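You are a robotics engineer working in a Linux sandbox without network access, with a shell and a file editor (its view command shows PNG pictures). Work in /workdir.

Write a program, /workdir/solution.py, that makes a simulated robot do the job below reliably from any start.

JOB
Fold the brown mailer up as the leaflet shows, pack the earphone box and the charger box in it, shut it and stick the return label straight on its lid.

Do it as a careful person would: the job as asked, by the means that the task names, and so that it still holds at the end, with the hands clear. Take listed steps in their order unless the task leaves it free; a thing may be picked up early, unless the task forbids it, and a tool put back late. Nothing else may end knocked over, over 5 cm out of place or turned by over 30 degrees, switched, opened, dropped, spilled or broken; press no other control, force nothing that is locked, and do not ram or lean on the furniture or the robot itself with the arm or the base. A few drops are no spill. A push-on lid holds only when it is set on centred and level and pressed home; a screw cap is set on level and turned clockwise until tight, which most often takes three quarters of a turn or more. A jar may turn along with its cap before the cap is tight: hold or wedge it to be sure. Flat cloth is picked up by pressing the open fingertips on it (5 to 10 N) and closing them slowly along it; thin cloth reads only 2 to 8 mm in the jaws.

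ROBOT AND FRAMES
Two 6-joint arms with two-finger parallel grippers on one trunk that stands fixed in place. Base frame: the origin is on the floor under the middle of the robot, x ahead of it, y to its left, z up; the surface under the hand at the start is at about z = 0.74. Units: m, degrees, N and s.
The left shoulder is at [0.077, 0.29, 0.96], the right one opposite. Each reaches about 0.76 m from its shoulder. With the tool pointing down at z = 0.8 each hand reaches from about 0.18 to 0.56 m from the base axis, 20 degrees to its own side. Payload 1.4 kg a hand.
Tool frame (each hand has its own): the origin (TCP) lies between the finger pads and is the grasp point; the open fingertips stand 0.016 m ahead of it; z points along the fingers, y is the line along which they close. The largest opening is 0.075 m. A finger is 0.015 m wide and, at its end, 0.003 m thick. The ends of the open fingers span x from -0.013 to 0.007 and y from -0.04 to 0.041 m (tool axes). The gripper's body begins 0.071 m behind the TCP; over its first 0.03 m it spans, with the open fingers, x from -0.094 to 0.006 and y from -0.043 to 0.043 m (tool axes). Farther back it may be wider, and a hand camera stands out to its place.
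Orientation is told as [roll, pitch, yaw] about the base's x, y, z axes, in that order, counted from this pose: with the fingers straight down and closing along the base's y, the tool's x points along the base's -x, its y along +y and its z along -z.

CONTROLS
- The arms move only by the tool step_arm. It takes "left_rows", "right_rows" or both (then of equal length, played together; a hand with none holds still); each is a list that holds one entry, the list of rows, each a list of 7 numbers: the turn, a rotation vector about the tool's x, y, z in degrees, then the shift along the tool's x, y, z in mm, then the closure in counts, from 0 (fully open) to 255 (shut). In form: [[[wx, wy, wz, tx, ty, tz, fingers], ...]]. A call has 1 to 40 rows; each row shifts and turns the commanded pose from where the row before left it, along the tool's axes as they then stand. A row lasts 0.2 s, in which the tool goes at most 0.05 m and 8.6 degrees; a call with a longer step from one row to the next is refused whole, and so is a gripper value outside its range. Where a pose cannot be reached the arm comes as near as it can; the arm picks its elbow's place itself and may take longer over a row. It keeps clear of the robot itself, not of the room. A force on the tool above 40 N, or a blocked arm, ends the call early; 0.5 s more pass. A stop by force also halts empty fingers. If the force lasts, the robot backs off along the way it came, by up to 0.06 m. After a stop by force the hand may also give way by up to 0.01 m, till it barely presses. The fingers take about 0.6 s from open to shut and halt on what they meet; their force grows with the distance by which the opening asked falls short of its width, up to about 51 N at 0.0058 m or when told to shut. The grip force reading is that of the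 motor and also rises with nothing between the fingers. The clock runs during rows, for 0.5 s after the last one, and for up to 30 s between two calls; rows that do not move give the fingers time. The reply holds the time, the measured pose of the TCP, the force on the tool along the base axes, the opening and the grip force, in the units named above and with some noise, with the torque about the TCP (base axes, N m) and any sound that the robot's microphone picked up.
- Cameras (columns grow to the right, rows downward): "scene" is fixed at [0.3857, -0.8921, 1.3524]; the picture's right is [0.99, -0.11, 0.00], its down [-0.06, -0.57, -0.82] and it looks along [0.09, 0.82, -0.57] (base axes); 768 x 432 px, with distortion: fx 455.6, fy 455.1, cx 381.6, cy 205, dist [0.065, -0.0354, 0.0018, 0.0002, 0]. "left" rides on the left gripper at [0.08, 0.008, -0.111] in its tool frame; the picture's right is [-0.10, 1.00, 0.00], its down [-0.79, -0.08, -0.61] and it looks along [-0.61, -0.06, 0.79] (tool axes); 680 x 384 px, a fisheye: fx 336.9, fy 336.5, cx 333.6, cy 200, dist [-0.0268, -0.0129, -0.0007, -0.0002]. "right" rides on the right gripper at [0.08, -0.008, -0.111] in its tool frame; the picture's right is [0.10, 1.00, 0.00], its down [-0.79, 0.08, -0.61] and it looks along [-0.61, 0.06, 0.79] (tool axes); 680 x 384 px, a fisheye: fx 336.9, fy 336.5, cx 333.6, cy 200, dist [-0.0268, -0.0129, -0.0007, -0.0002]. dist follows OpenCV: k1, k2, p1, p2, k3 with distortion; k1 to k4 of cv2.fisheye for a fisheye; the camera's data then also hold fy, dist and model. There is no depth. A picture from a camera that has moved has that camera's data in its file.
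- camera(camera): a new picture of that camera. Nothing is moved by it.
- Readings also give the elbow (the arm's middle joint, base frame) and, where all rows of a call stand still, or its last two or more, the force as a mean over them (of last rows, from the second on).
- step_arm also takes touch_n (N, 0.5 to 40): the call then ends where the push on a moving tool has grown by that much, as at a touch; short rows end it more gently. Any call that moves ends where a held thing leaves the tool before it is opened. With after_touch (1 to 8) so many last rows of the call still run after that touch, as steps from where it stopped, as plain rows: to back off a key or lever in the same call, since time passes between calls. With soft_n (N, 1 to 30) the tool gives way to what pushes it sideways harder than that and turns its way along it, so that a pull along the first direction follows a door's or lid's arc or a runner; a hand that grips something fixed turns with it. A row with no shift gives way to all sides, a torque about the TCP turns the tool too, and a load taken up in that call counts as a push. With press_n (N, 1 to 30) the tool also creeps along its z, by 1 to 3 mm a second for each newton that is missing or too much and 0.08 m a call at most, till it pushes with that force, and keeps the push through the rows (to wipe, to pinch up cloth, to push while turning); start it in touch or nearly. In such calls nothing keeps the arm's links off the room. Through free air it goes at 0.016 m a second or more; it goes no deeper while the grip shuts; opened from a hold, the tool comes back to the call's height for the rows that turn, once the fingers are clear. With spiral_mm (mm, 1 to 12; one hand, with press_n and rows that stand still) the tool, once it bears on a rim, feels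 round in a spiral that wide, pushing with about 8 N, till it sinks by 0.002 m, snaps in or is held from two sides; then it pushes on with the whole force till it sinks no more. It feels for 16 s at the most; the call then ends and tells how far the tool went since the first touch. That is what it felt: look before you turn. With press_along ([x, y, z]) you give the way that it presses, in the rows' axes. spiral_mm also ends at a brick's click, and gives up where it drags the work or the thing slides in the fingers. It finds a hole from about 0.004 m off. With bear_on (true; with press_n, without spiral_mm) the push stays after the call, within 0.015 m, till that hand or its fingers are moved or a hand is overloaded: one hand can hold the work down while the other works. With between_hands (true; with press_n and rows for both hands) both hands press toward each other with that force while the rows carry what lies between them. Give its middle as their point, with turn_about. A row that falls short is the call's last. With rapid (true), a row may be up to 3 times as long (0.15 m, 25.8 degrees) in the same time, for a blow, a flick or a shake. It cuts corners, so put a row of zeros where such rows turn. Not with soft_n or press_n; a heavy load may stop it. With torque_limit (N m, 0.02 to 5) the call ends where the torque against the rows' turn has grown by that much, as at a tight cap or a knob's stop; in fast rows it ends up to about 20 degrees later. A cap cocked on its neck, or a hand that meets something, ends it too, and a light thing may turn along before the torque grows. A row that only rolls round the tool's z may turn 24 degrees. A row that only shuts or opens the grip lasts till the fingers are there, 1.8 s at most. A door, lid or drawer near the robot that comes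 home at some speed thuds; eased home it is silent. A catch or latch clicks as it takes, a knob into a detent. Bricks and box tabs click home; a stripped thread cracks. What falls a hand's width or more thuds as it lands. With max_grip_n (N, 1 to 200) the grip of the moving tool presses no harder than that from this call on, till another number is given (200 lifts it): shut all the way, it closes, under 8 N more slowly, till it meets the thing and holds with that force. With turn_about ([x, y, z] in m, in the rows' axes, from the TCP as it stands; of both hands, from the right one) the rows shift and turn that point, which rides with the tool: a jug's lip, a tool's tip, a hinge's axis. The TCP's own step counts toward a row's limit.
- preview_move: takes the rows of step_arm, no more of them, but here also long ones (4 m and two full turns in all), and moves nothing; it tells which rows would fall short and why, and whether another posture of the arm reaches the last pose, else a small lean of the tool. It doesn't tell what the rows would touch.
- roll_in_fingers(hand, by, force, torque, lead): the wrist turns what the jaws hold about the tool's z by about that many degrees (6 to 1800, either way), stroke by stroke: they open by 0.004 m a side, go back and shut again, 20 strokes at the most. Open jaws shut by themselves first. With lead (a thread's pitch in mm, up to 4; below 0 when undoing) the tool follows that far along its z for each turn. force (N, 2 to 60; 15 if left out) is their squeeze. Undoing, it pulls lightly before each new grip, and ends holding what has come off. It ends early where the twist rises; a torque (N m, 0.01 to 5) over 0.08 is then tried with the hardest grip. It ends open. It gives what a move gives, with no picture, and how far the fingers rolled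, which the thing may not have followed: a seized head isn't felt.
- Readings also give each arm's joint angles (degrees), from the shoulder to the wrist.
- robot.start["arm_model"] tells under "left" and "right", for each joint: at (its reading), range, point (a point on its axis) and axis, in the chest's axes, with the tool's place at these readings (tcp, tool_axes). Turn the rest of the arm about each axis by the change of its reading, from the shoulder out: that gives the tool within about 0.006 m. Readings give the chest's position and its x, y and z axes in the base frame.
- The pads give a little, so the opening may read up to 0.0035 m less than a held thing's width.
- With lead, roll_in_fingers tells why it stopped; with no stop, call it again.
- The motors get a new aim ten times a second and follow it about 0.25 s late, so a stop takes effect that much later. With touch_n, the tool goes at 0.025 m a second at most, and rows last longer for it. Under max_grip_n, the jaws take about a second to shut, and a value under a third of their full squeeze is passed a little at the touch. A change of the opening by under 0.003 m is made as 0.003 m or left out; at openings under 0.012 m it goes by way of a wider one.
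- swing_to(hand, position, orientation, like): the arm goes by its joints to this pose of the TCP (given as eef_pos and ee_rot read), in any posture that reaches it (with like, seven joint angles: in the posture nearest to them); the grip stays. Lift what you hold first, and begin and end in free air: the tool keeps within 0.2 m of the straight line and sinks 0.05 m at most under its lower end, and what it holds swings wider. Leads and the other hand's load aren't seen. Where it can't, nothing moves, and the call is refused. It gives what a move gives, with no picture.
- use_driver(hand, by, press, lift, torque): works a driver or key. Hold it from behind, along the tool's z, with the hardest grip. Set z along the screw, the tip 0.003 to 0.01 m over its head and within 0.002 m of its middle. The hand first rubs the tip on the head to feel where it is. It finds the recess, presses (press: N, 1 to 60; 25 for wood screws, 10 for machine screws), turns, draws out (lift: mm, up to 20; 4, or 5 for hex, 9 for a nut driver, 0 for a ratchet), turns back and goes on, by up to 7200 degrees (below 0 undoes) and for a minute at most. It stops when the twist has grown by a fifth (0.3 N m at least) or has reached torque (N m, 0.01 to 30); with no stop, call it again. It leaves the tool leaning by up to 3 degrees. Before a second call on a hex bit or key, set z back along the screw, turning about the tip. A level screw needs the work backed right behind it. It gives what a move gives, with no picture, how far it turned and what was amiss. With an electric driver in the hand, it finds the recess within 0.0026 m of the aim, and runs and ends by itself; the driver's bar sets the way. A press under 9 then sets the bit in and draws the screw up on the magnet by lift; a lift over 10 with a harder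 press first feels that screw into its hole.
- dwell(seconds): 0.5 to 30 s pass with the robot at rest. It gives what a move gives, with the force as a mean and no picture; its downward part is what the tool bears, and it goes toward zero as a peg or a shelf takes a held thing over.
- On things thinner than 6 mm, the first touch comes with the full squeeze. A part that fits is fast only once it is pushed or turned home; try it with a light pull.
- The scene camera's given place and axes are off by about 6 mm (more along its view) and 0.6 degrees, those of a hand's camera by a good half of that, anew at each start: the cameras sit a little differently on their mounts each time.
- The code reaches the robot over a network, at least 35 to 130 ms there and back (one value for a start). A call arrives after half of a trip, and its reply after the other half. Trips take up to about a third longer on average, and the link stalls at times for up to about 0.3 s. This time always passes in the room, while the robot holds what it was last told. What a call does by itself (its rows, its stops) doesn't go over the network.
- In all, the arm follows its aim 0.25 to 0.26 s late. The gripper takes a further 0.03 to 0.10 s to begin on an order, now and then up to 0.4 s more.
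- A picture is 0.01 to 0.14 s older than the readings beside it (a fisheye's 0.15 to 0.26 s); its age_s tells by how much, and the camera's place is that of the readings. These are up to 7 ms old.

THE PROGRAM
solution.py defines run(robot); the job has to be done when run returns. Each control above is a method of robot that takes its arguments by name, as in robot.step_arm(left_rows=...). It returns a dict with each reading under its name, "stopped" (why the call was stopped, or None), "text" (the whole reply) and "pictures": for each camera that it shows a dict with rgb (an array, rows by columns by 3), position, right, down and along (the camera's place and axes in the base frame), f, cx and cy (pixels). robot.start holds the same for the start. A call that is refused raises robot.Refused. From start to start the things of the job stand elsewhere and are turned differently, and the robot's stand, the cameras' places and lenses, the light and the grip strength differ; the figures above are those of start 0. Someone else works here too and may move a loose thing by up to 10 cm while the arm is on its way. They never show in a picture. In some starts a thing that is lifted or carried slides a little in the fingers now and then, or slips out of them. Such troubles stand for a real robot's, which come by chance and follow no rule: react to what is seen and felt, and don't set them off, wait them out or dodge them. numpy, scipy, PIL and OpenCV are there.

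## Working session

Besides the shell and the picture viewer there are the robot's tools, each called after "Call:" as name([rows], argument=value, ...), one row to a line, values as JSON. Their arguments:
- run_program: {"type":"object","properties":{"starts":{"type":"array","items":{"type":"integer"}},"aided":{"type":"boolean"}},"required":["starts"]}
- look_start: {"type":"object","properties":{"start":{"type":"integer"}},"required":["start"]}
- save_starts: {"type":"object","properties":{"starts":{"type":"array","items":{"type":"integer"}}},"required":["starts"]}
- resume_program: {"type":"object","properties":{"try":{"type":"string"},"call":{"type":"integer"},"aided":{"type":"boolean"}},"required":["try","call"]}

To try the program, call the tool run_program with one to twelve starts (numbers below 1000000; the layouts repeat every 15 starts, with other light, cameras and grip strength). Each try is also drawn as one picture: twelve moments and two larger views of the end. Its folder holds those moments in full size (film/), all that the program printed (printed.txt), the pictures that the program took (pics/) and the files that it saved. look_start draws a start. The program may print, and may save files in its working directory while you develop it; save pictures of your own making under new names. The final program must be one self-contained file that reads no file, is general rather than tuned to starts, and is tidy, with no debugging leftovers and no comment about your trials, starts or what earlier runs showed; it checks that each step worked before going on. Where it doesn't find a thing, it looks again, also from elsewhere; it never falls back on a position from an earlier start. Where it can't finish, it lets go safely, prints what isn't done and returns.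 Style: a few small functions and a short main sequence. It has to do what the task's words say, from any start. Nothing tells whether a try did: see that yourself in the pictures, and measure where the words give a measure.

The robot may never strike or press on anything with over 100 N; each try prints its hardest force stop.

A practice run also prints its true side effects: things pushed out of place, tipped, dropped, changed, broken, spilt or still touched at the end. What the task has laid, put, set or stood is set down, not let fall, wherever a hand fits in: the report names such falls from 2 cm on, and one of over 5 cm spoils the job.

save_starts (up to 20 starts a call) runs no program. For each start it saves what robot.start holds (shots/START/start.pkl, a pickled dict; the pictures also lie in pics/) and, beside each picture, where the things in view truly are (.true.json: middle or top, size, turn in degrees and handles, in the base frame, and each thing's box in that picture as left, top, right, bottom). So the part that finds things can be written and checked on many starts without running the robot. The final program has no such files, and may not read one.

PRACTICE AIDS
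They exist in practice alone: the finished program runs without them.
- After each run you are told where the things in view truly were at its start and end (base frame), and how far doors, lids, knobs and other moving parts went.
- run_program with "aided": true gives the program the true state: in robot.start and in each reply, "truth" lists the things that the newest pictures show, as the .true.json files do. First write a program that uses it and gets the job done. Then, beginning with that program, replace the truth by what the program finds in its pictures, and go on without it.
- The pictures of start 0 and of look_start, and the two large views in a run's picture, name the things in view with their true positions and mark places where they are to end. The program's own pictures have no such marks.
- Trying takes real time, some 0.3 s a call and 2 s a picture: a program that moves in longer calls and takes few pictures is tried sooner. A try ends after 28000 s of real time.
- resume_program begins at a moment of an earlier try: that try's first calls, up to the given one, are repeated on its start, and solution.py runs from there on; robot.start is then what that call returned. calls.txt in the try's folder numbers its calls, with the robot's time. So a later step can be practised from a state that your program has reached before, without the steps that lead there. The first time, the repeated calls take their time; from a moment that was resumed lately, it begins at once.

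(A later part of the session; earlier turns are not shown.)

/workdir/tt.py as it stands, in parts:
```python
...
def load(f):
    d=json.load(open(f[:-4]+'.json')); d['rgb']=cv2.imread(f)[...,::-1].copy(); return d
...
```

```bash
cd /workdir; cat ops.py
```

```text
from job import *


def hold(job, hand, x, y, force=18, look=True, **turned):
    """Presses the card to the table with both open fingertips."""
    job.go(hand, hand.at(x, y, 70, **turned), grip=OPEN)
    if look: job.look(hand)
    job.go(hand, *[hand.at(x, y, z, push=(0, 0, -f), **turned)
                   for z, f in ((25, 0), (14, 0), (9, 0), (5, 0), (3, 1), (3, 2), (3, 4), (3, force))], speed=20)


def let_go(job, hand, rise=70):
    job.go(hand, hand.shifted(0, 0, 0), hand.shifted(0, 0, rise))


def pry(job, hand, edge, yaw, side, width, top=50, squeeze=12, press=29, pitch=0, torque=.33, gap=4, dip=2.5):
    """One fingertip stands at the crease, the other grips the cut edge; the hand tips over with the panel."""
    way = side * rz(yaw)[:, 0]

    def at(z=0, angle=0, span=width, down=0, twist=0, out=0):
        return hand.at(*((*edge, 3 + z) - way * (span - out)), yaw=yaw, pitch=pitch, lean=side * (dip - angle),
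                       finger=-side * span / 2, push=(0, 0, -down), twist=np.cross(way, (0, 0, twist)))

    above = dict(span=75, out=gap)
    job.go(hand, hand.raised(at(45, **above), 60), at(45, **above), grip=OPEN)
    job.look(hand)
    job.go(hand, at(12, **above), at(12, **above))
    job.look(hand, reaches=(8, 5, 4, 4))
    job.go(hand, at(6, **above), at(2, **above), at(down=2, twist=-.07, **above), at(down=4, twist=-.2, **above))
    job.tell(hand, 'edge', side * 37.5)
    job.go(hand, at(down=4, twist=-.2), at(down=4, twist=-.2), grip=counts(width), max_grip_n=200)
    job.go(hand, at(down=press, twist=-.2))
    job.tell(hand, 'edge', side * hand.opening * 500)
    job.go(hand, *[at(down=press, twist=-.2)] * 2, grip=SHUT, max_grip_n=squeeze)
    job.tell(hand, 'edge', side * hand.opening * 500)
    if hand.opening / MM < width - 5.5:
        job.go(hand, at(), at(), at(40, **above), grip=OPEN)
        return False
    job.go(hand, *[at(0, a, down=np.interp(a, [10, 35], [press, 18]), twist=torque * min(1, a / 15)) for a in range(5, top + 1, 5)], spin=6)
    press = 18
    job.tell(hand, 'edge', side * hand.opening * 500); job.ang('top', (hand.side,))
    held = hand.opening / MM > width - 9; print('pry', hand.opening)
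    job.go(hand, *[at(0, a, down=press, twist=torque * max(0, 1 - (top - a) / 25)) for a in range(top - 5, top - 26, -5)], spin=6)
    job.go(hand, at(0, top - 25, down=press / 2), grip=counts(width + 5))
    job.go(hand, at(0, top - 25), at(60, top - 30))
    job.ang('set', (hand.side,), use=True)
    return held


def wall_pusher(hand, wall):
    """Waypoints of a finger that hooks a wall (the back wall by a wing) and pushes it over the base."""
    def at(a, load=0., out=0., down=0):
        u, n = arc(a)
        if wall == 'back':
            way, rim, r, slope, bite = 1, 164, np.interp(a, [90, 110, 130], [144, 105, 57]), np.interp(a, [25, 90], [106, 90]), 3
            x, turned = np.interp(a, [90, 115], [90, 45]), dict(pitch=slope - 90, lean=np.interp(a, [60, 120, 140], [28, 38, 25]))
        else:
            way, rim, r, slope, bite = -1, 67, np.interp(a, [15, 40, 85, 110], [54, 50, 50, 57]), 90, 4
            x, turned = -20, dict(yaw=90, pitch=15, finger=-37.5)
        tip = (56.5, 1.5) + rim * u - (rim - r) * arc(max(a, slope))[0] - np.interp(a, [40, 90], [0, 2]) * n + (out, 0)
        force = load * .26 / (r * MM) * n - np.interp(a, [45, 90], [bite, 0]) * u * (out == 0) - (0, down)
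        return hand.at(x, way * tip[0], tip[1], push=(0, way * force[0], force[1]), **turned)
    return at


def fold_wall(job, hand, wall, gap, grip, beyond, rest):
    """Pushes a wall far over the base, so that it stands upright when it has sprung back."""
    at, first, last = wall_pusher(hand, wall), job.angles[wall], 146
    job.go(hand, hand.raised(at(first, out=gap), 35), at(first, out=gap), at(first, out=gap / 2), at(first), at(first), speed=25, grip=grip, max_grip_n=200)
    job.tell(hand, 'bite', -37.5 * (grip == OPEN))
    job.go(hand, *[at(a, min(1, (a - first) / (14 + .6 * first))) for a in np.arange(first + 4, last, 6)], at(last, 1), *[at(last, 1, down=10)] * 2, speed=20)
    level = hand.tip()[2]
    for down in range(13, 32, 3):
        sunk = level - hand.tip()[2] - .3 * (down - 13)
        print('sunk', down, sunk, hand.force); job.ang('', ('left',))
        if sunk > beyond:
            break
        job.go(hand, *[at(last + sunk + 3, 1, down=down)] * 2)
    job.tell(hand, 'over', -37.5 * (grip == OPEN)); job.tell(job.left, 'held'); job.ang('', ('left', 'right', 'scene'))
    job.go(hand, *[at(a, min(1, (a - rest) / 20), out=.1) for a in np.linspace(last, rest, 8)], at(rest, out=12), hand.raised(at(rest, out=12), 60), speed=25)
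    job.angles[wall] = rest


WIDE = dict(slide=(20, 5), reaches=(40, 30, 20, 12, 8, 5, 4, 4))


def slide(job, target, spots, force=7):
    """Presses a fingertip of each hand on the card at its spot and slides the mailer to the target."""
    hands = (job.left, job.right)
    spots = dict(zip(hands, np.c_[spots, (0, 0)] * MM))
    for h in hands:
        h.grip = SHUT
    job.move({h: [h.over(apply(job.box, spots[h]), z, (0, 0, -f)) for z, f in ((80, 0), (25, 0), (14, 0), (8, 0), (3, 1), (3, 4), (3, force))]
              for h in hands}, speed=40, spin=7, max_grip_n=200)
    for _ in range(3):
        start = job.box
        if max(np.linalg.norm(apply(target, p) - apply(start, p)) for p in spots.values()) < 7 * MM:
            break
        held = {h: apply(inv(start) @ h.goal, (.0065, 0, .016)) for h in hands}
        paths = {h: [apply(blend(start, target, t), held[h]) for t in np.linspace(0, 1, 7)] for h in hands}
        job.move({h: [h.over(b, 3, .55 * force * unit(b - a + 1e-9) - (0, 0, force)) for a, b in zip(paths[h], paths[h][1:])]
                  + [h.over(paths[h][-1], 3, (0, 0, -force))] for h in hands}, speed=15)
        for h in hands: job.tell(h, 'there')
        job.place(blend(start, target, .85))
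        job.look(job.right, **WIDE); job.ang()
    job.move({h: [h.shifted(0, 0, 0), h.shifted(0, 0, 80)] for h in hands})


def fold_walls(job):
    L, R = job.left, job.right
    job.go(R, R.home())
    hold(job, L, 205, 0, 26, yaw=90, pitch=35)
    any(pry(job, R, (111, 120.5), 90, 1, 64, top=53, dip=d) for d in (2.5, 3.5, 2))
    assert job.angles['back'] > 4
    any(pry(job, R, (45, -123), 90, -1, 66.5, top=53, dip=d) for d in (2.5, 3.5, 2))
    assert job.angles['front'] > 8
    fold_wall(job, R, 'front', 7, OPEN, 6.5, 80)
    job.angles.update({'right front ear': -35, 'left front ear': -35})
    fold_back(job)


def fold_back(job):
    L, R = job.left, job.right
    job.go(R, R.at(120, 50, 130), R.at(150, 160, 100, lean=20, pitch=25), grip=SHUT, max_grip_n=200)
    job.look(R, {'back': 4}, **WIDE)
    job.go(R, R.at(130, 225, 70, lean=28, pitch=28))
    job.look(R, {'back': 4})
    fold_wall(job, R, 'back', 10, SHUT, 2, 82)
    job.go(R, R.at(220, 80, 200, lean=20), R.at(230, 0, 150, 75, 30), R.at(190, 0, 100, 90, 30))
    job.angles.update({'right back ear': -10, 'left back ear': -10})
    job.look(R, {'back': 6, 'lid': 3, 'front': 6, 'right front ear': 10}, **WIDE); job.ang('', ('left', 'right', 'scene'))
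    job.save('walls')


EARS = {'front': ((-55, 75, 28, -16), (-25, 75, 28, -22), (-6, 75, 28, -26), (20, 75, 35, -24), (50, 75, 44, -16), (80, 60, 44, 16), (105, 60, 44, 18), (130, 60, 42, 24), (158, 60, 35, 24)),
        'back': ((-40, -20, -10, 48), (-10, -20, -10, 48), (20, -30, -10, 48), (50, -40, -8, 42), (80, -45, -5, 40), (105, -45, 0, 40), (130, -45, 6, 40), (158, -45, 8, 40))}


def fold_ear(job, hand, end):
    """Sweeps an ear round with a fingertip, low down so that its wall is hardly loaded."""
    way, table = (1 if end == 'back' else -1), np.array(EARS[end])

    def at(a, force=0., out=0, up=0):
        u, n = arc(a)
        x, y = 38 * u - 5 * n
        turned = [np.interp(a, table[:, 0], column) for column in table.T[1:]]
        return hand.at(90 + x + out, way * (58.5 - y), 10 + up, *turned, push=(force * n[0], -way * force * n[1], 0))

    first, last = table[0, 0], table[-1, 0]
    side = 40 * (end == 'back')
    job.go(hand, at(first, out=10 + side, up=100), at(first, out=side, up=40), at(first), grip=SHUT, speed=35, spin=7)
    job.tell(hand, 'ear')
    job.go(hand, *[at(a, np.interp(a, [-15, 15], [0, 2])) for a in np.linspace(first, last, 15)], at(last, 2), spin=6)
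    job.tell(hand, 'ear'); job.ang('', (hand.side,))
    job.go(hand, *[at(a, np.interp(a, [90, 158], [0, 1.8])) for a in (140, 120, 100, 80)], at(80, out=20, up=10), at(80, out=50, up=70), spin=7)
    job.angles[hand.side + ' ' + end + ' ear'] = 85
    job.ang('', (hand.side,))


def fold_ears(job, hand):
    fold_ear(job, hand, 'back')
    fold_ear(job, hand, 'front')
    job.go(hand, hand.at(150, 0, 100, 90, 30))
    job.look(hand, {'back': 6, 'front': 6, hand.side + ' back ear': 10, hand.side + ' front ear': 10}); job.ang()


def on_front(hand, wall=90, tilt=0, up=0, down=0):
    """The waypoint of a pinch on the front wall; the mailer may be tilted about the hand's own side."""
    box = hand.box @ pose(p=(0, 0, up * MM)) @ hinged(ry(-hand.sign * tilt), (-hand.sign * 95, 0, 0))
    return hand.at(50, -56.5, 36, 90, 30, push=(0, 0, -down), box=box @ hinged(rx(90 - wall), (0, -56.5, 1.5)))


def take_front(job, hand):
    """Pinches the front wall from above."""
    job.go(hand, on_front(hand, 85, up=70), grip=counts(44), max_grip_n=200)
    job.look(hand, {'back': 8, 'front': 8})
    wall = job.angles['front']
    job.go(hand, on_front(hand, wall, up=40), on_front(hand, wall), on_front(hand, wall))
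    job.go(hand, *[hand.stay()] * 4, grip=SHUT)
    job.tell(hand, 'pinch')


def on_lid(hand, wall=90, out=0, down=0, upright=False):
    """The waypoint of a pinch on the lid from the side."""
    y, z = (56.5, 1.5) + 134 * arc(wall)[0]
    return hand.at(77 + out, y, z + .3 * out, 90, 52, push=(0, 0, -down), roll=0 if upright else wall - 90)


def take_lid(job, hand):
    job.go(hand, on_lid(hand, job.angles['back'], 75, upright=True), grip=OPEN, max_grip_n=200)
    job.look(hand, {'back': 8, 'front': 8})
    wall = job.angles['back']
    job.go(hand, *[on_lid(hand, wall + 3, out, upright=True) for out in (65, 0)])
    job.go(hand, *[on_lid(hand, a) for a in np.linspace((wall + 84) / 2, 84, 5)], grip=SHUT)
    job.angles['back'] = 84
    job.tell(hand, 'pinch')


def rising(hand, outer, bend, load=0., out=0, opening=0):
    """The waypoint of a finger that pushes on the inner wall, for these angles of the side's creases."""
    u, n = arc(outer + bend)
    x, z = (93.3, 1.5) + 70.4 * arc(outer)[0] + 67 * u - 22 * arc(max(outer + bend, 56))[0] - 1.5 * n + (out, 0)
    return hand.at(x, -6, z, 0, 35, 45, -3 - opening / 2, (load * n[0], 0, load * n[1]))


def astride(hand, z, opening, lean=0, inward=0., down=0.):
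    """The waypoint of a hand whose outer fingertip lies on the upright side wall."""
    return hand.at(95, -6, z, 0, 35, lean, opening / 2, (-inward, 0, -down))


def tilted(hand, waypoint, tilt, up):
    """The waypoint of a hand that holds the mailer, tilted about the hand's own side and lifted."""
    return hand.box @ pose(p=(0, 0, up * MM)) @ hinged(ry(-hand.sign * tilt), (-hand.sign * 95, 0, 0)) @ inv(hand.box) @ waypoint[0], np.zeros(6)


def raise_side(job, hand, holder, pressed):
    """Lifts the mailer, sets its side down on a finger and pushes that side upright."""
    held = holder.stay()
    job.go(hand, hand.raised(rising(hand, 9, 11, out=35), 60), grip=SHUT)
    job.look(hand)
    job.move({hand: [rising(hand, 9, 11, out=35)], holder: [tilted(holder, held, 4, 52)]}, speed=15, spin=3)
    job.ang('tilt', (hand.side, 'scene'))
    job.go(hand, rising(hand, 9, 11, out=10), rising(hand, 9, 11), rising(hand, 9, 11))
    job.tell(hand, 'hook', -3)
    job.move({hand: [rising(hand, 9, 11, f) for f in (0, 0, .5, 1, 1.5)], holder: [tilted(holder, held, t, 13 * t) for t in (3, 2, 1, 0)] + [pressed]})
    job.tell(hand, 'landed', -3); job.ang('', (hand.side,))
    job.go(hand, *[rising(hand, a, 18, 2.2) for a in (15, 24, 33, 42)], speed=20)
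    job.tell(hand, 'half', -3); job.tell(holder); job.ang('', (hand.side,))
    job.go(hand, rising(hand, 46, 18, 2.3, opening=25), rising(hand, 50, 18, 2.3, opening=50), *[rising(hand, a, 18, 2.4, opening=64) for a in (55, 64, 73, 82, 90)], speed=20, grip=counts(64))
    job.tell(hand, 'up', -35); job.ang('', (hand.side,))
    job.go(hand, rising(hand, 91, 32, 3, opening=64), rising(hand, 91, 45, 3, opening=64), astride(hand, 55, 64, 45, 3, 1), speed=14)
    job.tell(hand, 'span', 32); job.ang('', (hand.side,))


def latch_side(job, hand):
    """Rolls the inner wall over the ears, squeezes the two layers together and drags the tabs down into their slots."""
    for z, opening, lean, down in ((55, 64, 30, 2.5), (54, 64, 15, 2.5), (50, 58, 4, 2.5), (42, 50, 0, 2.5), (30, 42, 0, 2), (20, 36, 0, 1), (20, 26, 0, 0), (20, 16, 0, -1)):
        job.go(hand, *[astride(hand, z, opening, lean, 1.5 * (z > 25), down)] * 2, grip=counts(opening))
        job.tell(hand, 'astride', opening / 2); job.ang('', (hand.side,))
    job.go(hand, *[astride(hand, 22, 9, down=-1)] * 3, grip=SHUT, max_grip_n=200)
    job.tell(hand, 'squeeze', 5); job.ang('', (hand.side,))
    job.go(hand, *[astride(hand, 22, 9)] * 3, max_grip_n=9)
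    job.heard = ''
    for down in (12, 16, 20, 23):
        job.go(hand, *[astride(hand, 20, 9, down=down)] * 2)
        job.tell(hand, 'press', 5); job.ang('', (hand.side,))
        if job.heard.count('click') > 1:
            break
    job.go(hand, astride(hand, 20, 9))
    job.angles.update({hand.side + ' ' + name: a for name, a in (('outer', 90), ('top', 81), ('inner', 99), ('front ear', 90), ('back ear', 90))})


def raise_back(job, hand, last=96):
    at, first = wall_pusher(hand, 'back'), job.angles['back']
    job.go(hand, hand.raised(at(first, out=25), 50), at(first, out=25), at(first, out=10), at(first), speed=25, grip=SHUT, max_grip_n=200)
    job.go(hand, *[at(a, .3) for a in np.linspace(first + 5, last, 6)], at(last, .3), speed=20)
    job.tell(hand, 'back'); job.ang('', (job.right.side, 'scene'))
    job.go(hand, at(85), at(75, out=15), hand.raised(at(75, out=15), 40), hand.at(230, 80, 150, 0, 20, 20))
    job.ang('', (job.right.side, 'scene'), use=True)


def raise_front(job, hand):
    at, first = wall_pusher(hand, 'front'), job.angles['front']
    job.go(hand, hand.raised(at(first, out=15), 50), at(first, out=15), at(first, out=5), speed=25, grip=OPEN, max_grip_n=200)
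    job.go(hand, *[at(a, .3, out=.1) for a in np.linspace(first, 95, 4)], at(95, .3, out=.1), speed=20)
    job.go(hand, at(88, out=.1), at(85, out=10), hand.raised(at(85, out=10), 70))
    job.ang('', (hand.side, 'scene'), use=True)
```

```bash
cd /workdir; cat model.py dev.py
```

```text
from core import *

# ---------------------------------------------------------------- the mailer
# Its frame: X to the right, Y from the front wall to the lid, Z up from the table; lengths in mm.


def both_halves(half):
    return half + [(-x, y) for x, y in half[::-1] if x]


def make_panels():
    """Each panel of the flat blank: its parent, the way it extends, its crease's place, its outline."""
    panels = {
        'base': (None, (0, 0), 0, both_halves([(93.3, -56.5), (93.3, 56.5)])),
        'front': ('base', (0, -1), 56.5, both_halves([(0, -112.5), (7, -115.5), (10, -123), (90, -123), (90, -56.5)])),
        'back': ('base', (0, 1), 56.5, both_halves([(90, 56.5), (90, 123.5)])),
        'lid': ('back', (0, 1), 123.5, both_halves([(82.5, 123.5), (82.5, 233.5)])),
        'flap': ('lid', (0, 1), 233.5, both_halves([(77, 233.5), (77, 275), (74, 285), (67, 292), (57, 294.5)]))}
    ear = [(90, 59.5), (138, 59.5), (141, 62.5), (141, 105.5), (116, 120), (90, 120.5)]
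    inner = [(167.1, 53.5), (230.5, 50.7), (230.5, 40), (233.5, 39), (233.5, 21), (230.5, 20)]
    for side, sign in (('right', 1), ('left', -1)):
        for name, parent, crease, outline in (
                ('front ear', 'front', 90, [(x, -y) for x, y in ear]),
                ('back ear', 'back', 90, ear),
                ('outer', 'base', 93.3, [(93.3, -58), (160.3, -57.7), (160.3, 57.7), (93.3, 58)]),
                ('top', side + ' outer', 160.3, [(160.3, -53.5), (167.1, -53.5), (167.1, 53.5), (160.3, 53.5)]),
                ('inner', side + ' top', 167.1, inner + [(x, -y) for x, y in inner[::-1]]),
                ('wing', 'lid', 82.3, [(82.3, 127), (102, 133.3), (122, 150), (139, 173), (139, 206), (82.3, 226)])):
            panels[side + ' ' + name] = (parent, (sign, 0), crease, [(sign * x, y) for x, y in outline])
    return panels


def make_rim():
    """Points along all outlines: the panel's number, the point, and the outline's direction there."""
    owner, points, along = [], [], []
    for number, (*_, outline) in enumerate(PANELS.values()):
        for a, b in zip(np.array(outline), np.roll(outline, -1, 0)):
            count = int(np.ceil(np.linalg.norm(b - a) / 5))
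            for t in (np.arange(count) + .5) / count:
                owner.append(number)
                points.append([*(a + (b - a) * t) * MM, 0])
                along.append([*unit(b - a), 0])
    return np.array(owner), np.array(points), np.array(along)


PANELS = make_panels()
OWNER, RIM, ALONG = make_rim()


def fold(angles):
    """Where each panel goes when the creases stand at these angles."""
    places = {}
    for name, (parent, way, crease, _) in PANELS.items():
        R = turn(np.radians(angles.get(name, 0)) * np.array([way[1], -way[0], 0]))
        point = np.array([way[0] * crease * MM, way[1] * crease * MM, CARD / 2])
        places[name] = places.get(parent, np.eye(4)) @ pose(R, point - R @ point)
    return places


def carry(angles, owner, points):
    M = np.array(list(fold(angles).values()))[owner]
    return np.einsum('nij,nj->ni', M[:, :3, :3], points) + M[:, :3, 3]


def silhouette(picture, camera, angles):
    """The rim points that bound the mailer in the picture: owners, flat points, pixels and outward normals."""
    owner, points = np.r_[OWNER, OWNER], np.r_[RIM, RIM + (0, 0, CARD)]
    pixels = project(picture, camera, carry(angles, owner, points))
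    ahead = project(picture, camera, carry(angles, owner, points + np.r_[ALONG, ALONG] * MM))
    normals = unit(ahead - pixels + 1e-9)[:, ::-1] * (1, -1)
    zoom = 2
    mask = np.zeros(np.array(picture['rgb'].shape[:2]) * zoom, np.uint8)
    for number in range(len(PANELS)):
        low, high = np.rint(pixels[owner == number] * zoom * 8).clip(-1e5, 1e5).astype(np.int32).reshape(2, -1, 2)
        for polygon in (low, high, (low + high) // 2):
            cv2.fillPoly(mask, [polygon], 1, shift=3)
        for a, b in zip(low, high):
            cv2.line(mask, a, b, 1, 1, shift=3)
    mask = cv2.morphologyEx(mask, cv2.MORPH_CLOSE, np.ones((9, 9))).astype(np.float32)
    across = sample(mask, (pixels[:, None] + normals[:, None] * np.array([-4, -1.2, 1.2, 4])[:, None]) * zoom)
    normals *= np.where(across[:, :1] > across[:, 3:], 1, -1)
    keep = (np.minimum(across[:, :2].sum(1), across[:, 2:].sum(1)) < .3) & (np.abs(across[:, 0] - across[:, 3]) > .9)
    keep &= ((pixels - np.roll(pixels, len(RIM), 0)) * normals).sum(1) >= 0
    return owner[keep], points[keep], pixels[keep], normals[keep]


def colours(picture):
    """How brown each pixel is, and how bright."""
    rgb = cv2.GaussianBlur(picture['rgb'].astype(np.float32), (0, 0), .7)
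    return (rgb[..., 0] - rgb[..., 2]) / (rgb.sum(2) + 15), rgb.mean(2)


def card_edges(brown, bright, pixels, normals, reach):
    """How far along each normal the card ends, and whether such an end was found."""
    steps = np.arange(-reach - 3, reach + 3.01, .5)
    line = pixels[:, None] + normals[:, None] * steps[:, None]
    w, v = sample(brown, line), sample(bright, line)
    drop = np.nan_to_num(w[:, 4:-8] - w[:, 8:-4]) * (v[:, 12:] > .5 * v[:, :-12]) * (w[:, :-12] > .04) * (w[:, 12:] < .03)
    i, k = np.arange(len(pixels)), drop.argmax(1).clip(1, drop.shape[1] - 2)
    a, b, c = drop[i, k - 1], drop[i, k], drop[i, k + 1]
    return steps[6:-6][k] + .25 * (a - c) / np.minimum(a - 2 * b + c, -1e-6), (b > .04) & (b >= np.maximum(a, c))


def track(picture, camera, angles, loose, sway, slide, reaches):
    """Fits the card's edges in the picture, given the camera's pose in the mailer's frame.

    The camera may be off by sway (mm, degrees), the mailer may have slid on the table by slide (mm, degrees)
    and the loose creases may be off by so many degrees. Gives the camera's pose, the mailer's slide,
    the creases' angles, and the number of edge points that fit."""
    brown, bright = colours(picture)
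    spread = np.r_[[sway[0] * MM] * 3, [np.radians(sway[1])] * 3, [slide[0] * MM] * 2, np.radians([slide[1], *loose.values()])]
    x, count, share = np.zeros(len(spread)), 0, 0

    def state(x):
        slid = pose(turn((0, 0, x[8])), (x[6], x[7], 0))
        turned = {name: angles.get(name, 0) + np.degrees(a) for name, a in zip(loose, x[9:])}
        return inv(slid) @ nudge(camera, x[:6]), slid, {**angles, **turned}

    for reach in reaches:
        owner, points, pixels, normals = silhouette(picture, *state(x)[::2])
        if len(owner) < 20:
            break
        shift, found = card_edges(brown, bright, pixels, normals, reach)
        target = pixels + normals * shift[:, None]

        def miss(x):
            C, _, A = state(x)
            return ((project(picture, C, carry(A, owner, points)) - target) * normals).sum(1)

        J = (np.array([miss(x + 1e-5 * e) for e in np.eye(len(x))]) - miss(x)).T / 1e-5
        prior = np.diag((max(1.5, reach / 2) / spread) ** 2)
        for _ in range(4):
            r = miss(x)
            weight = found / (1 + (r / max(.7, reach / 5)) ** 2)
            x = x - np.linalg.solve(J.T @ (J * weight[:, None]) + prior, J.T @ (weight * r) + prior @ x)
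        count = int((found & (np.abs(miss(x)) < 1)).sum())
        share = count / max(1, np.isfinite(sample(brown, pixels[:, None])).sum())
        track.info = owner, pixels, normals, found, miss(x)
    track.share = share
    return (*state(x), count, share)
# development helpers (never part of the final program)
import pickle, os, time, glob
from job import *
import job, model
def fmt(): np.set_printoptions(precision=1, suppress=True, linewidth=170)
def things(r): return {t['name']: t for t in r.get('truth', [])}
NAMES={'front wall':'front','back wall':'back','lid':'lid','tuck flap':'flap'}
def short(n):
    n=n.replace('brown mailer ','')
    return NAMES.get(n) or n.replace(' wall top',' top').replace(' wall','').replace('lid wing','wing')
class Dev(Job):
    calls=0; true={}; quiet=False
    def call(s, name, **kw):
        r = Job.call(s,name,**kw); s.calls += 1
        if 't' in r:
            odd = [l for l in r['text'].split('\n') if not l.startswith(('left_', 'right_', 'chest', 't:','stops so far')) and 'allow' not in l]
            if odd: print('  NOTE', s.calls, r['t'], odd)
        if name=='camera':
            s.truth=things(r); s.true={**s.true,**{short(n):t['now'] for n,t in s.truth.items() if 'now' in t}}; s.pic=r['pictures'][kw['camera']]
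        return r
    def move(s,paths,**kw):
        s.worst=0; ok=Job.move(s,paths,**kw)
        if s.worst>.001: print('  IK SHORT',s.calls,round(s.worst*1000,1),[(h.side,np.degrees(h.wanted)) for h in paths])
        s.dump(); return ok
    def dump(s):
        robot,pic,r=s.robot,getattr(s,'pic',None),s.reply; s.robot=s.pic=s.reply=None
        pickle.dump(s, open('/workdir/state/%s.pkl' % key(r), 'wb')); s.robot,s.pic,s.reply=robot,pic,r
    def look(s,hand,loose=None,**kw):
        old=hand.tip(); ok=Job.look(s,hand,loose,**kw)
        o,px,n,f,r=track.info
        print('look',s.calls,hand.side,ok,(f&(abs(r)<1)).sum(),'%.2f'%track.share,'moved',hand.tip()-old,'box',s.box[:2,3]*1000,'%.1f'%heading(s.box),' '.join('%s %.0f(%.0f%s)'%(k,s.angles.get(k,0),s.true.get(k,-99),'' if k in map(short,s.truth) else '?') for k in loose or {}))
        import tt; cv2.imwrite('look_%03d.jpg'%s.calls,tt.draw(s.pic,inv(hand.box)@hand.now@hand.mount,s.angles))
        return ok
    def check(s,paths,tag=''):
        import copy; rows={}; n=max(map(len,paths.values()))
        for h,w in paths.items():
            g=copy.copy(h); w=list(w)+[w[-1]]*(n-len(w)); rows[h.side+'_rows']=[[g.rows(g.advance(*x),1)[0] for x in w]]
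        try: t=s.robot.preview_move(**rows)['text']
        except Exception as e: t=str(e)
        s.calls+=1; print('check',tag,t[:300].replace('\n',' | '))
    def tell(s, hand, tag='', finger=0):
        if s.quiet: return
        print('%-8s' % tag, s.calls, hand.side[0], 'tip', hand.tip(finger), 'goal', hand.tip(finger,hand.goal), 'F', hand.flip@hand.box[:3, :3].T @ hand.force, 'op %.1f' % (hand.opening * 1000))
    def ang(s, tag='', cams=('scene',), use=False):
        T = {}
        for c in cams: s.picture(c); T.update(s.truth)
        m = T.get('brown mailer', {}); fresh={short(n) for n in T}
        old=getattr(s,'shown',{}); at=(m.get('centre'), m.get('yaw'), m.get('tilt')); print('  ANG', tag, s.calls, at if at!=old.get('at') else '', ' '.join('%s=%.0f' % (n.replace('right ','R').replace('left ','L'), a) for n, a in sorted(s.true.items()) if n in fresh and abs(a-old.get(n,0)) > 1.5)); s.shown={**old,'at':at,**{n:a for n,a in s.true.items() if n in fresh and abs(a-old.get(n,0))>1.5}}
        if use: s.angles.update({n:a for n,a in s.true.items() if n in fresh})
        return T
    def save(s, name):
        r = s.call('dwell', seconds=.5); s.stage = name; s.dump()
        print('CHECKPOINT', name, 'call', s.calls, 't', r['t'])
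def key(r): return '%.1f_%.4f_%.4f' % (r['t'], r['left_eef_pos'][0], r['right_eef_pos'][1])
def begin(robot,cls=Dev):
    import tt; fmt()
    if robot.start['t'] == 0: return cls(robot)
    me = np.array(key(robot.start).split('_'), float)
    f = min(glob.glob('/workdir/state/*.pkl'), key=lambda f: np.abs((np.array(f.split('/')[-1][:-4].split('_'), float) - me) * [.01, 1, 1]).sum())
    print('resume', f, me); s = pickle.load(open(f, 'rb')); s.robot = robot; s.left.read(robot.start); s.right.read(robot.start); s.reply=robot.start
    return s
Z3=np.zeros(6)
VIEWS=[(70,-20,140,0,20,10),(10,-10,70,-20,25,0),(130,20,60,0,15,-20),(150,0,60,0,0,35),(130,130,80,0,25,30),(110,60,55,90,0,0),(50,-30,55,90,20,25),(150,0,60,90,35,0),(90,40,130,90,60,0),(120,0,120,45,10,0)]
def survey(s,views=VIEWS):
    L,R=s.left,s.right
    for h,o in ((R,L),(L,R)):
        s.go(o,o.home(),speed=45,spin=8)
        for i,v in enumerate(views):
            if not h.reaches(h.at(*v)[0]): print('-',end=' '); continue
            s.go(h,h.at(*v),speed=45,spin=8); n=s.sight(h); print(n,end=' ')
            if i==0: s.calibrate()
    r=s.calibrate(); print('res',np.abs(r).max(0),s.box[:2,3]*1000,heading(s.box))
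    for h in (L,R): print(np.degrees(h.offset),np.median(h.shifts,0)*1000,np.std(h.shifts,0)*1000)
def aided_setup(s):
    m = things(s.robot.start)['brown mailer']; s.place(pose(rz(m['yaw']), [*m['centre'][:2], TABLE])); survey(s)
```

```bash
cd /workdir; cat clear.py search.py st.py mont.py p.sh
```

```text
# offline clearance model of the hand against the mailer (dev only)
from ikt import *
from scipy.spatial import cKDTree
def cloud(op):
    P=[]
    for z in np.arange(16,-67.1,-3):
        x0=np.interp(-z,[-16,10,31,45,50],[-6,-30,-50,-75,-100]); t=np.interp(-z,[-16,10,31,50],[3,8,16,24])
        for x in np.linspace(x0,6.5,int((6.5-x0)/4)+2):
            tt=t*np.interp(x,[x0,max(x0+1,-20)],[min(1,6/t) if z>-48 else 1,1])
            for s in (-1,1): P+=[(x,s*(op/2),z),(x,s*(op/2+tt/2),z),(x,s*(op/2+tt),z)]
    for x in np.arange(-94,7,5):
        for y in np.arange(-42,43,6): P+=[(x,y,-67),(x,y,-84)]
    for z in np.arange(-84,-200,-6):
        for a in np.arange(0,6.28,.2): P.append((-44+30*np.cos(a),30*np.sin(a),z))
    for x in range(-15,62,4): P+=[(x,y,z) for y in (-8,8) for z in(-107,-115)]
    for a in np.arange(0,6.28,.4): P+=[(72+15*np.cos(a),y,-111+15*np.sin(a)) for y in (-20,-7,7,20)]
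    return np.array(P)*MM
def sdist(P,outline):
    o=np.array(outline,float); a,b=o,np.roll(o,-1,0); d=b-a; q=P[:,None,:2]-a
    t=((q*d).sum(2)/((d*d).sum(1)+1e-9)).clip(0,1); e=np.linalg.norm(q-t[...,None]*d,axis=2).min(1)
    c=((a[:,1]>P[:,1:2])!=(b[:,1]>P[:,1:2]))&(P[:,:1]<a[:,0]+(P[:,1:2]-a[:,1])*d[:,0]/(d[:,1]+1e-9))
    e[c.sum(1)%2==1]=0
    return np.hypot(e,P[:,2]-1.5)-1.5
def clearance(h,w,angles,op=0,limit=8,skip=(),other=None):
    a=h.q
    for t in (.25,.5,.75,1): a,e=h.ik(blend(h.fk(h.q),w[0],t),a,h.offset,.04)
    F,ax,pt=h.chain(a); I=inv(F); c=apply(I,(0,0,0))*0+(-.044,0,-.186); d=unit(I[:3,:3]@ax[4]); d=d*np.sign(d@(I[:3,:3]@(F[:3,3]-pt[3]))); e1=unit(np.cross(d,(0,0,1)))
    motor=[c+d*l+.03*(np.cos(t)*e1+np.sin(t)*np.array([0,0,1])) for l in np.arange(-.07,.096,.008) for t in np.arange(0,6.28,.25)]
    C=np.r_[cloud(op),motor]; W=apply(inv(h.box)@w[0],C); out=[]
    for n,M in fold(angles).items():
        if n in skip: continue
        d=sdist(apply(inv(M),W)/MM,PANELS[n][3]); i=d.argmin()
        if d[i]<limit:
            j=np.where(d<max(d[i],0)+.5)[0]; j=j[C[j,2].argmin()]
            out.append('%s %.0f@z%.0f[t%.0f,%.0f]'%(n.replace('right ','R').replace('left ','L'),d[i],W[j,2]/MM,C[j,0]/MM,C[j,2]/MM))
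    far=C[:,2]<-.03
    if W[far,2].min()<.012: out.append('TABLE %.0f'%(W[far,2].min()/MM))
    if other is not None:
        d=cKDTree(apply(other[0][0],cloud(other[1]))).query(apply(w[0],C))[0].min()/MM
        if d<40: out.append('HAND %.0f'%d)
    return ('q%s '%np.degrees(a).round().astype(int))+('SHORT %.0f '%(e*1000) if e>3e-4 else '')+'; '.join(out)
def fresh(xc=.385,yc=-.13,yaw=-90):
    class Rb: start=pickle.load(open('shots/8/start.pkl','rb'))
    s=Job(Rb); s.place(pose(rz(yaw),(xc,yc,TABLE))); return s,s.left,s.right
def pushed(h,ws,name,A,a=0,op=0,n=2,skip=(),**kw):
    """plays waypoints; the named panel gives way"""
    out=[]; C=cloud(op)
    for k,(w0,w1) in enumerate(zip(ws,ws[1:])):
        for j,t in enumerate(np.linspace(0,1,8*n+1)[1:]):
            M=blend(w0[0],w1[0],t); W=apply(inv(h.box)@M,C)
            while a<185:
                P=apply(inv(fold({**A,name:a})[name]),W)/MM; d=sdist(P,PANELS[name][3])
                if d.min()>=0: break
                c=P[d<=0].mean(0); a+=1; out=c
            if j%8==7: print('%.1f'%(k+t),h.tip(0,M),'a=%d'%a,np.abs(out[:2]) if len(out) else '',clearance(h,(M,),{**A,name:a},op,skip=[name,*skip],**kw))
# orientation search with DP (dev only)
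from clear import *
import itertools
def motor_cloud(h,a):
    F,ax,pt=h.chain(a); I=inv(F); c=np.array((-.044,0,-.186)); d=unit(I[:3,:3]@ax[4]); d=d*np.sign(d@(I[:3,:3]@(F[:3,3]-pt[3]))); e1=unit(np.cross(d,(0,0,1)))
    return np.array([c+d*l+.03*(np.cos(t)*e1+np.sin(t)*np.array([0,0,1])) for l in np.arange(-.07,.096,.016) for t in np.arange(0,6.28,.6)])
def surface(A,skip=()):
    P=[]
    for n,M in fold(A).items():
        if n in skip: continue
        o=np.array(PANELS[n][3]); g=np.array([(x,y,1.5) for x in np.arange(o[:,0].min(),o[:,0].max()+.1,3) for y in np.arange(o[:,1].min(),o[:,1].max()+.1,3)])
        P.append(apply(M,g[sdist(g,o)<0]*MM))
    return cKDTree(np.vstack(P))
WORLDS=[fresh(*p) for p in ((.365,-.07),(.41,-.18))]
def feasible(args,kw={},C=None,tree=None,margin=.06):
    """min clearance over both hands and the poses, or None where out of reach"""
    worst=99
    for s,L,R in WORLDS:
        for h in (R,L):
            M=h.at(*args,**kw)[0]; a,e=h.ik(blend(h.fk(h.q),M,.5),h.q); a,e=h.ik(M,a,0,margin)
            if e>3e-4: return None
            if apply(M,C)[:,0].min()<.165: return None
            W=apply(inv(h.box)@M,motor_cloud(h,a))*np.diag(h.flip)
            worst=min(worst,tree.query(W,distance_upper_bound=.05)[0].min()/MM)
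    return worst
def best_path(cands,w=.03):
    """cands: per step list of (cost,R,info)"""
    tot=np.array([c[0] for c in cands[0]]); back=[]
    for A,B in zip(cands,cands[1:]):
        Ra,Rb=np.array([c[1].ravel() for c in A]),np.array([c[1].ravel() for c in B])
        D=np.degrees(np.arccos(((Ra@Rb.T-1)/2).clip(-1,1))); T=tot[:,None]+w*D**2/3
        back.append(T.argmin(0)); tot=T.min(0)+[c[0] for c in B]
    i=tot.argmin(); out=[cands[-1][i]]
    for b,c in zip(back[::-1],cands[-2::-1]): i=b[i]; out.append(c[i])
    return out[::-1]
# st.py run first last : dumped hand states
import sys
from dev import *
fmt()
def load(run,call):
    d=sorted(glob.glob('/workdir/runs/%s*'%run))[-1]
    t=[l.split()[1] for l in open(d+'/calls.txt') if l.split() and l.split()[0]==str(call)][0]
    T=os.path.getmtime(d+'/printed.txt')
    c=[f for f in glob.glob('/workdir/state/*.pkl') if abs(float(f.split('/')[-1].split('_')[0])-float(t))<.11 and os.path.getmtime(f)<T+5]
    for f in sorted(c,key=os.path.getmtime)[::-1]:
        s=pickle.load(open(f,'rb'))
        if s.calls==call: return s
if __name__=='__main__':
  for c in range(int(sys.argv[2]),int(sys.argv[3])+1):
    s=load(sys.argv[1],c)
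    if s:
        for h in (s.left,s.right):
            if h.side[0] in sys.argv[4]: print(c,h.side[0],h.tip(),h.tip(0,h.goal),np.degrees(h.q),np.degrees(h.wanted),h.force)
import sys,cv2,numpy as np,glob
# usage: mont.py run cols scale [patterns...]
run=sorted(glob.glob('/workdir/runs/'+sys.argv[1]+'*'))[-1]; cols=int(sys.argv[2]); sc=float(sys.argv[3]); ims=[]
for pat in sys.argv[4:]:
    crop=None
    if ':' in pat: pat,c=pat.split(':'); crop=list(map(int,c.split(',')))
    sl=slice(None)
    if '@' in pat: pat,c=pat.split('@'); sl=slice(*[int(x) if x else None for x in c.split('~')])
    for f in sorted(glob.glob(run+'/'+('' if '/' in pat else 'pics/')+pat+'.png'))[sl]:
        im=cv2.imread(f)
        if crop: im=im[crop[1]:crop[3],crop[0]:crop[2]]
        im=cv2.resize((255*(im/255.)**.7).astype(np.uint8),None,fx=sc,fy=sc,interpolation=cv2.INTER_CUBIC if sc>1 else cv2.INTER_AREA)
        cv2.putText(im,f.split('/')[-1][:-4],(3,14),0,.5,(0,255,255),1); ims.append(im)
H=max(i.shape[0] for i in ims); W=max(i.shape[1] for i in ims)
ims=[np.pad(i,((0,H-i.shape[0]),(0,W-i.shape[1]),(0,0))) for i in ims]
while len(ims)%cols: ims.append(np.zeros_like(ims[0]))
cv2.imwrite('/workdir/pics/a.png',np.vstack([np.hstack(ims[i:i+cols]) for i in range(0,len(ims),cols)]))
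#!/bin/bash
cat $(ls -d /workdir/runs/$1* | tail -1)/printed.txt
```

```bash
cd /workdir; ls runs/064_start8 runs/064_start8/film; ls runs/064_start8/pics | tail -8; ls pics; cat ikt.py tt.py; cat shots/8/pics/000_scene.true.json | python3 -c "
import json,sys
d=json.load(sys.stdin)
for t in (d if isinstance(d,list) else d.get('things',d)): print(t)"
```

```text
runs/064_start8:
calls.txt
film
film.png
look_291.jpg
look_294.jpg
pics
printed.txt
solution.py

runs/064_start8/film:
00_336s.png
01_336s.png
02_347s.png
03_347s.png
04_354s.png
05_354s.png
06_373s.png
07_373s.png
08_383s.png
09_383s.png
10_383s.png
11_383s.png
382_right.json
382_right.png
385_left.json
385_left.png
386_right.json
386_right.png
387_scene.json
387_scene.png
a.png
b.png
leaf12.png
leaf4.png
m0.png
m1.png
m2.png
import pickle,glob,sys
from dev import *
fmt()
def st(name):
    for f in sorted(glob.glob('state/*.pkl'),key=os.path.getmtime)[::-1]:
        s=pickle.load(open(f,'rb'))
        if s.stage==name: return s
def q(h,w,tag=''):
    a=h.wanted; 
    for t in (.25,.5,.75,1): a,e=h.ik(blend(h.fk(a),w[0],t),a)
    print(tag,np.degrees(a),'err %.1f'%(e*1000))
if __name__=='__main__':
    s=st('cal'); R=s.right
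    for yaw,p,l in ((71,0,5),(66,28,5),(60,30,5),(71,35,4),(50,30,5)): q(R,R.at(120,222,0,yaw=yaw,pitch=p,lean=l,finger=37.5),(yaw,p,l))
from model import *
import glob,time,json
def load(f):
    d=json.load(open(f[:-4]+'.json')); d['rgb']=cv2.imread(f)[...,::-1].copy(); return d
def draw(p,C,A,scale=1):
    im=(255*(p['rgb'][...,::-1]/255.)**.7).astype(np.uint8); im=cv2.resize(im,None,fx=scale,fy=scale)
    for z in (CARD/2,):
        for q in project(p,C,carry(A,OWNER,RIM+[0,0,z])): cv2.circle(im,tuple(np.rint((q+.5)*scale).clip(-1e4,1e4).astype(int).tolist()),0,(255,255,0),-1)
    if hasattr(track,'info'):
        o,px,n,f,r=track.info
        for q,ff,rr in zip(px,f,r): cv2.circle(im,tuple(np.rint((q+.5)*scale).astype(int).tolist()),1,(0,255,0) if ff and abs(rr)<1 else (0,0,255),-1)
    return im
if __name__=='__main__':
    fs=sorted(glob.glob('runs/015*/pics/*right.png')); print(fs); print(open(fs[0][:-4]+'.json').read())
    ims=[]
    for f,a in ((fs[-1],77),(fs[3],30)):
        p=load(f); box=pose(rz(-83),[.382,-.038,TABLE]); t=time.time()
        C,A,n=track(p,inv(box)@camera_pose(p),{'right inner':a-10},{'right inner':20},reaches=(40,30,20,12,8,5,4,4)); print(A,n,time.time()-t)
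        ims.append(draw(p,C,A,1))
    cv2.imwrite('pics/a.png',np.hstack(ims))
{'name': 'brown mailer', 'centre': [0.346, -0.119, 0.741], 'size': [0.186, 0.113, 0.003], 'yaw': -91.0, 'tilt': 0, 'foot_top_z': [0.74, 0.743], 'box': [317, 283, 417, 387]}
{'name': 'earphone box', 'centre': [0.285, 0.273, 0.749], 'size': [0.088, 0.05, 0.018], 'yaw': 2.0, 'tilt': 0, 'foot_top_z': [0.74, 0.758], 'box': [272, 182, 318, 208]}
{'name': 'brown mailer inside', 'top': [0.35, -0.119, 0.743], 'size': [0.142, 0.086], 'yaw': -91.0}
{'name': 'charger box', 'centre': [0.406, 0.283, 0.75], 'size': [0.08, 0.046, 0.02], 'yaw': -30.0, 'tilt': 0, 'foot_top_z': [0.74, 0.76], 'box': [330, 173, 372, 198]}
{'name': 'return label', 'centre': [0.547, 0.166, 0.815], 'size': [0.06, 0.085, 0.0], 'yaw': -59.0, 'tilt': 0, 'foot_top_z': [0.814, 0.816], 'box': [407, 166, 459, 193]}
{'name': 'brown mailer left inner wall', 'centre': [0.348, 0.081, 0.741], 'handles': [[0.348, 0.107, 0.741]], 'moves': 'turns', 'axis': [1.0, -0.01, 0.0], 'pivot': [0.348, 0.048, 0.741], 'now': 0.0, 'shut_open': [90.0, 0.0], 'box': [311, 234, 374, 264]}
{'name': 'brown mailer front wall', 'centre': [0.256, -0.118, 0.741], 'moves': 'turns', 'axis': [0.01, 1.0, 0.0], 'pivot': [0.29, -0.118, 0.741], 'now': 0.0, 'shut_open': [90.0, 0.0], 'box': [276, 294, 336, 395]}
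{'name': 'brown mailer left wall top', 'centre': [0.348, 0.045, 0.741], 'moves': 'turns', 'axis': [1.0, -0.01, 0.0], 'pivot': [0.348, 0.041, 0.741], 'now': 0.0, 'shut_open': [90.0, 0.0], 'box': [314, 256, 375, 266]}
{'name': 'brown mailer left front ear', 'centre': [0.259, -0.003, 0.741], 'handles': [[0.263, 0.016, 0.741]], 'moves': 'turns', 'axis': [1.0, -0.01, 0.0], 'pivot': [0.256, -0.028, 0.741], 'now': -0.0, 'shut_open': [90.0, 0.0], 'box': [278, 274, 316, 300]}
{'name': 'brown mailer left outer wall', 'centre': [0.347, 0.008, 0.741], 'moves': 'turns', 'axis': [1.0, -0.01, 0.0], 'pivot': [0.347, -0.026, 0.741], 'now': -0.0, 'shut_open': [90.0, 0.0], 'box': [312, 258, 385, 293]}
{'name': 'brown mailer right front ear', 'centre': [0.257, -0.233, 0.741], 'handles': [[0.26, -0.253, 0.741]], 'moves': 'turns', 'axis': [-1.0, 0.01, 0.0], 'pivot': [0.255, -0.208, 0.741], 'now': -0.0, 'shut_open': [90.0, 0.0], 'box': [286, 385, 339, 428]}
{'name': 'label feeder', 'centre': [0.582, 0.187, 0.777], 'size': [0.12, 0.118, 0.075], 'yaw': -59.0, 'tilt': 0, 'foot_top_z': [0.74, 0.815], 'box': [407, 152, 488, 223]}
{'name': 'brown mailer right outer wall', 'centre': [0.345, -0.246, 0.741], 'moves': 'turns', 'axis': [-1.0, 0.01, 0.0], 'pivot': [0.345, -0.212, 0.741], 'now': -0.0, 'shut_open': [90.0, 0.0], 'box': [335, 371, 432, 433]}
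{'name': 'brown mailer back wall', 'centre': [0.436, -0.12, 0.741], 'moves': 'turns', 'axis': [-0.01, -1.0, 0.0], 'pivot': [0.403, -0.119, 0.741], 'now': -0.0, 'shut_open': [90.0, 0.0], 'box': [386, 278, 461, 371]}
{'name': 'brown mailer left back ear', 'centre': [0.436, -0.005, 0.741], 'handles': [[0.432, 0.015, 0.741]], 'moves': 'turns', 'axis': [1.0, -0.01, 0.0], 'pivot': [0.438, -0.03, 0.741], 'now': 0.0, 'shut_open': [90.0, 0.0], 'box': [381, 260, 423, 283]}
{'name': 'brown mailer right wall top', 'centre': [0.345, -0.283, 0.741], 'moves': 'turns', 'axis': [-1.0, 0.01, 0.0], 'pivot': [0.345, -0.279, 0.741], 'now': 0.0, 'shut_open': [90.0, 0.0], 'box': [346, 414, 431, 435]}
```

View /workdir/start0/pics/000_scene.png

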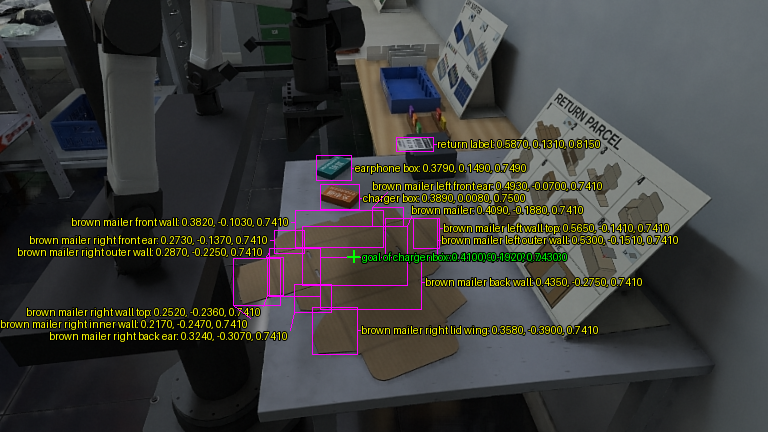

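```bash
cd /workdir; python3 mont.py 064 2 1 385_left 386_right 387_scene film/11*
```

```text
(no output)
```

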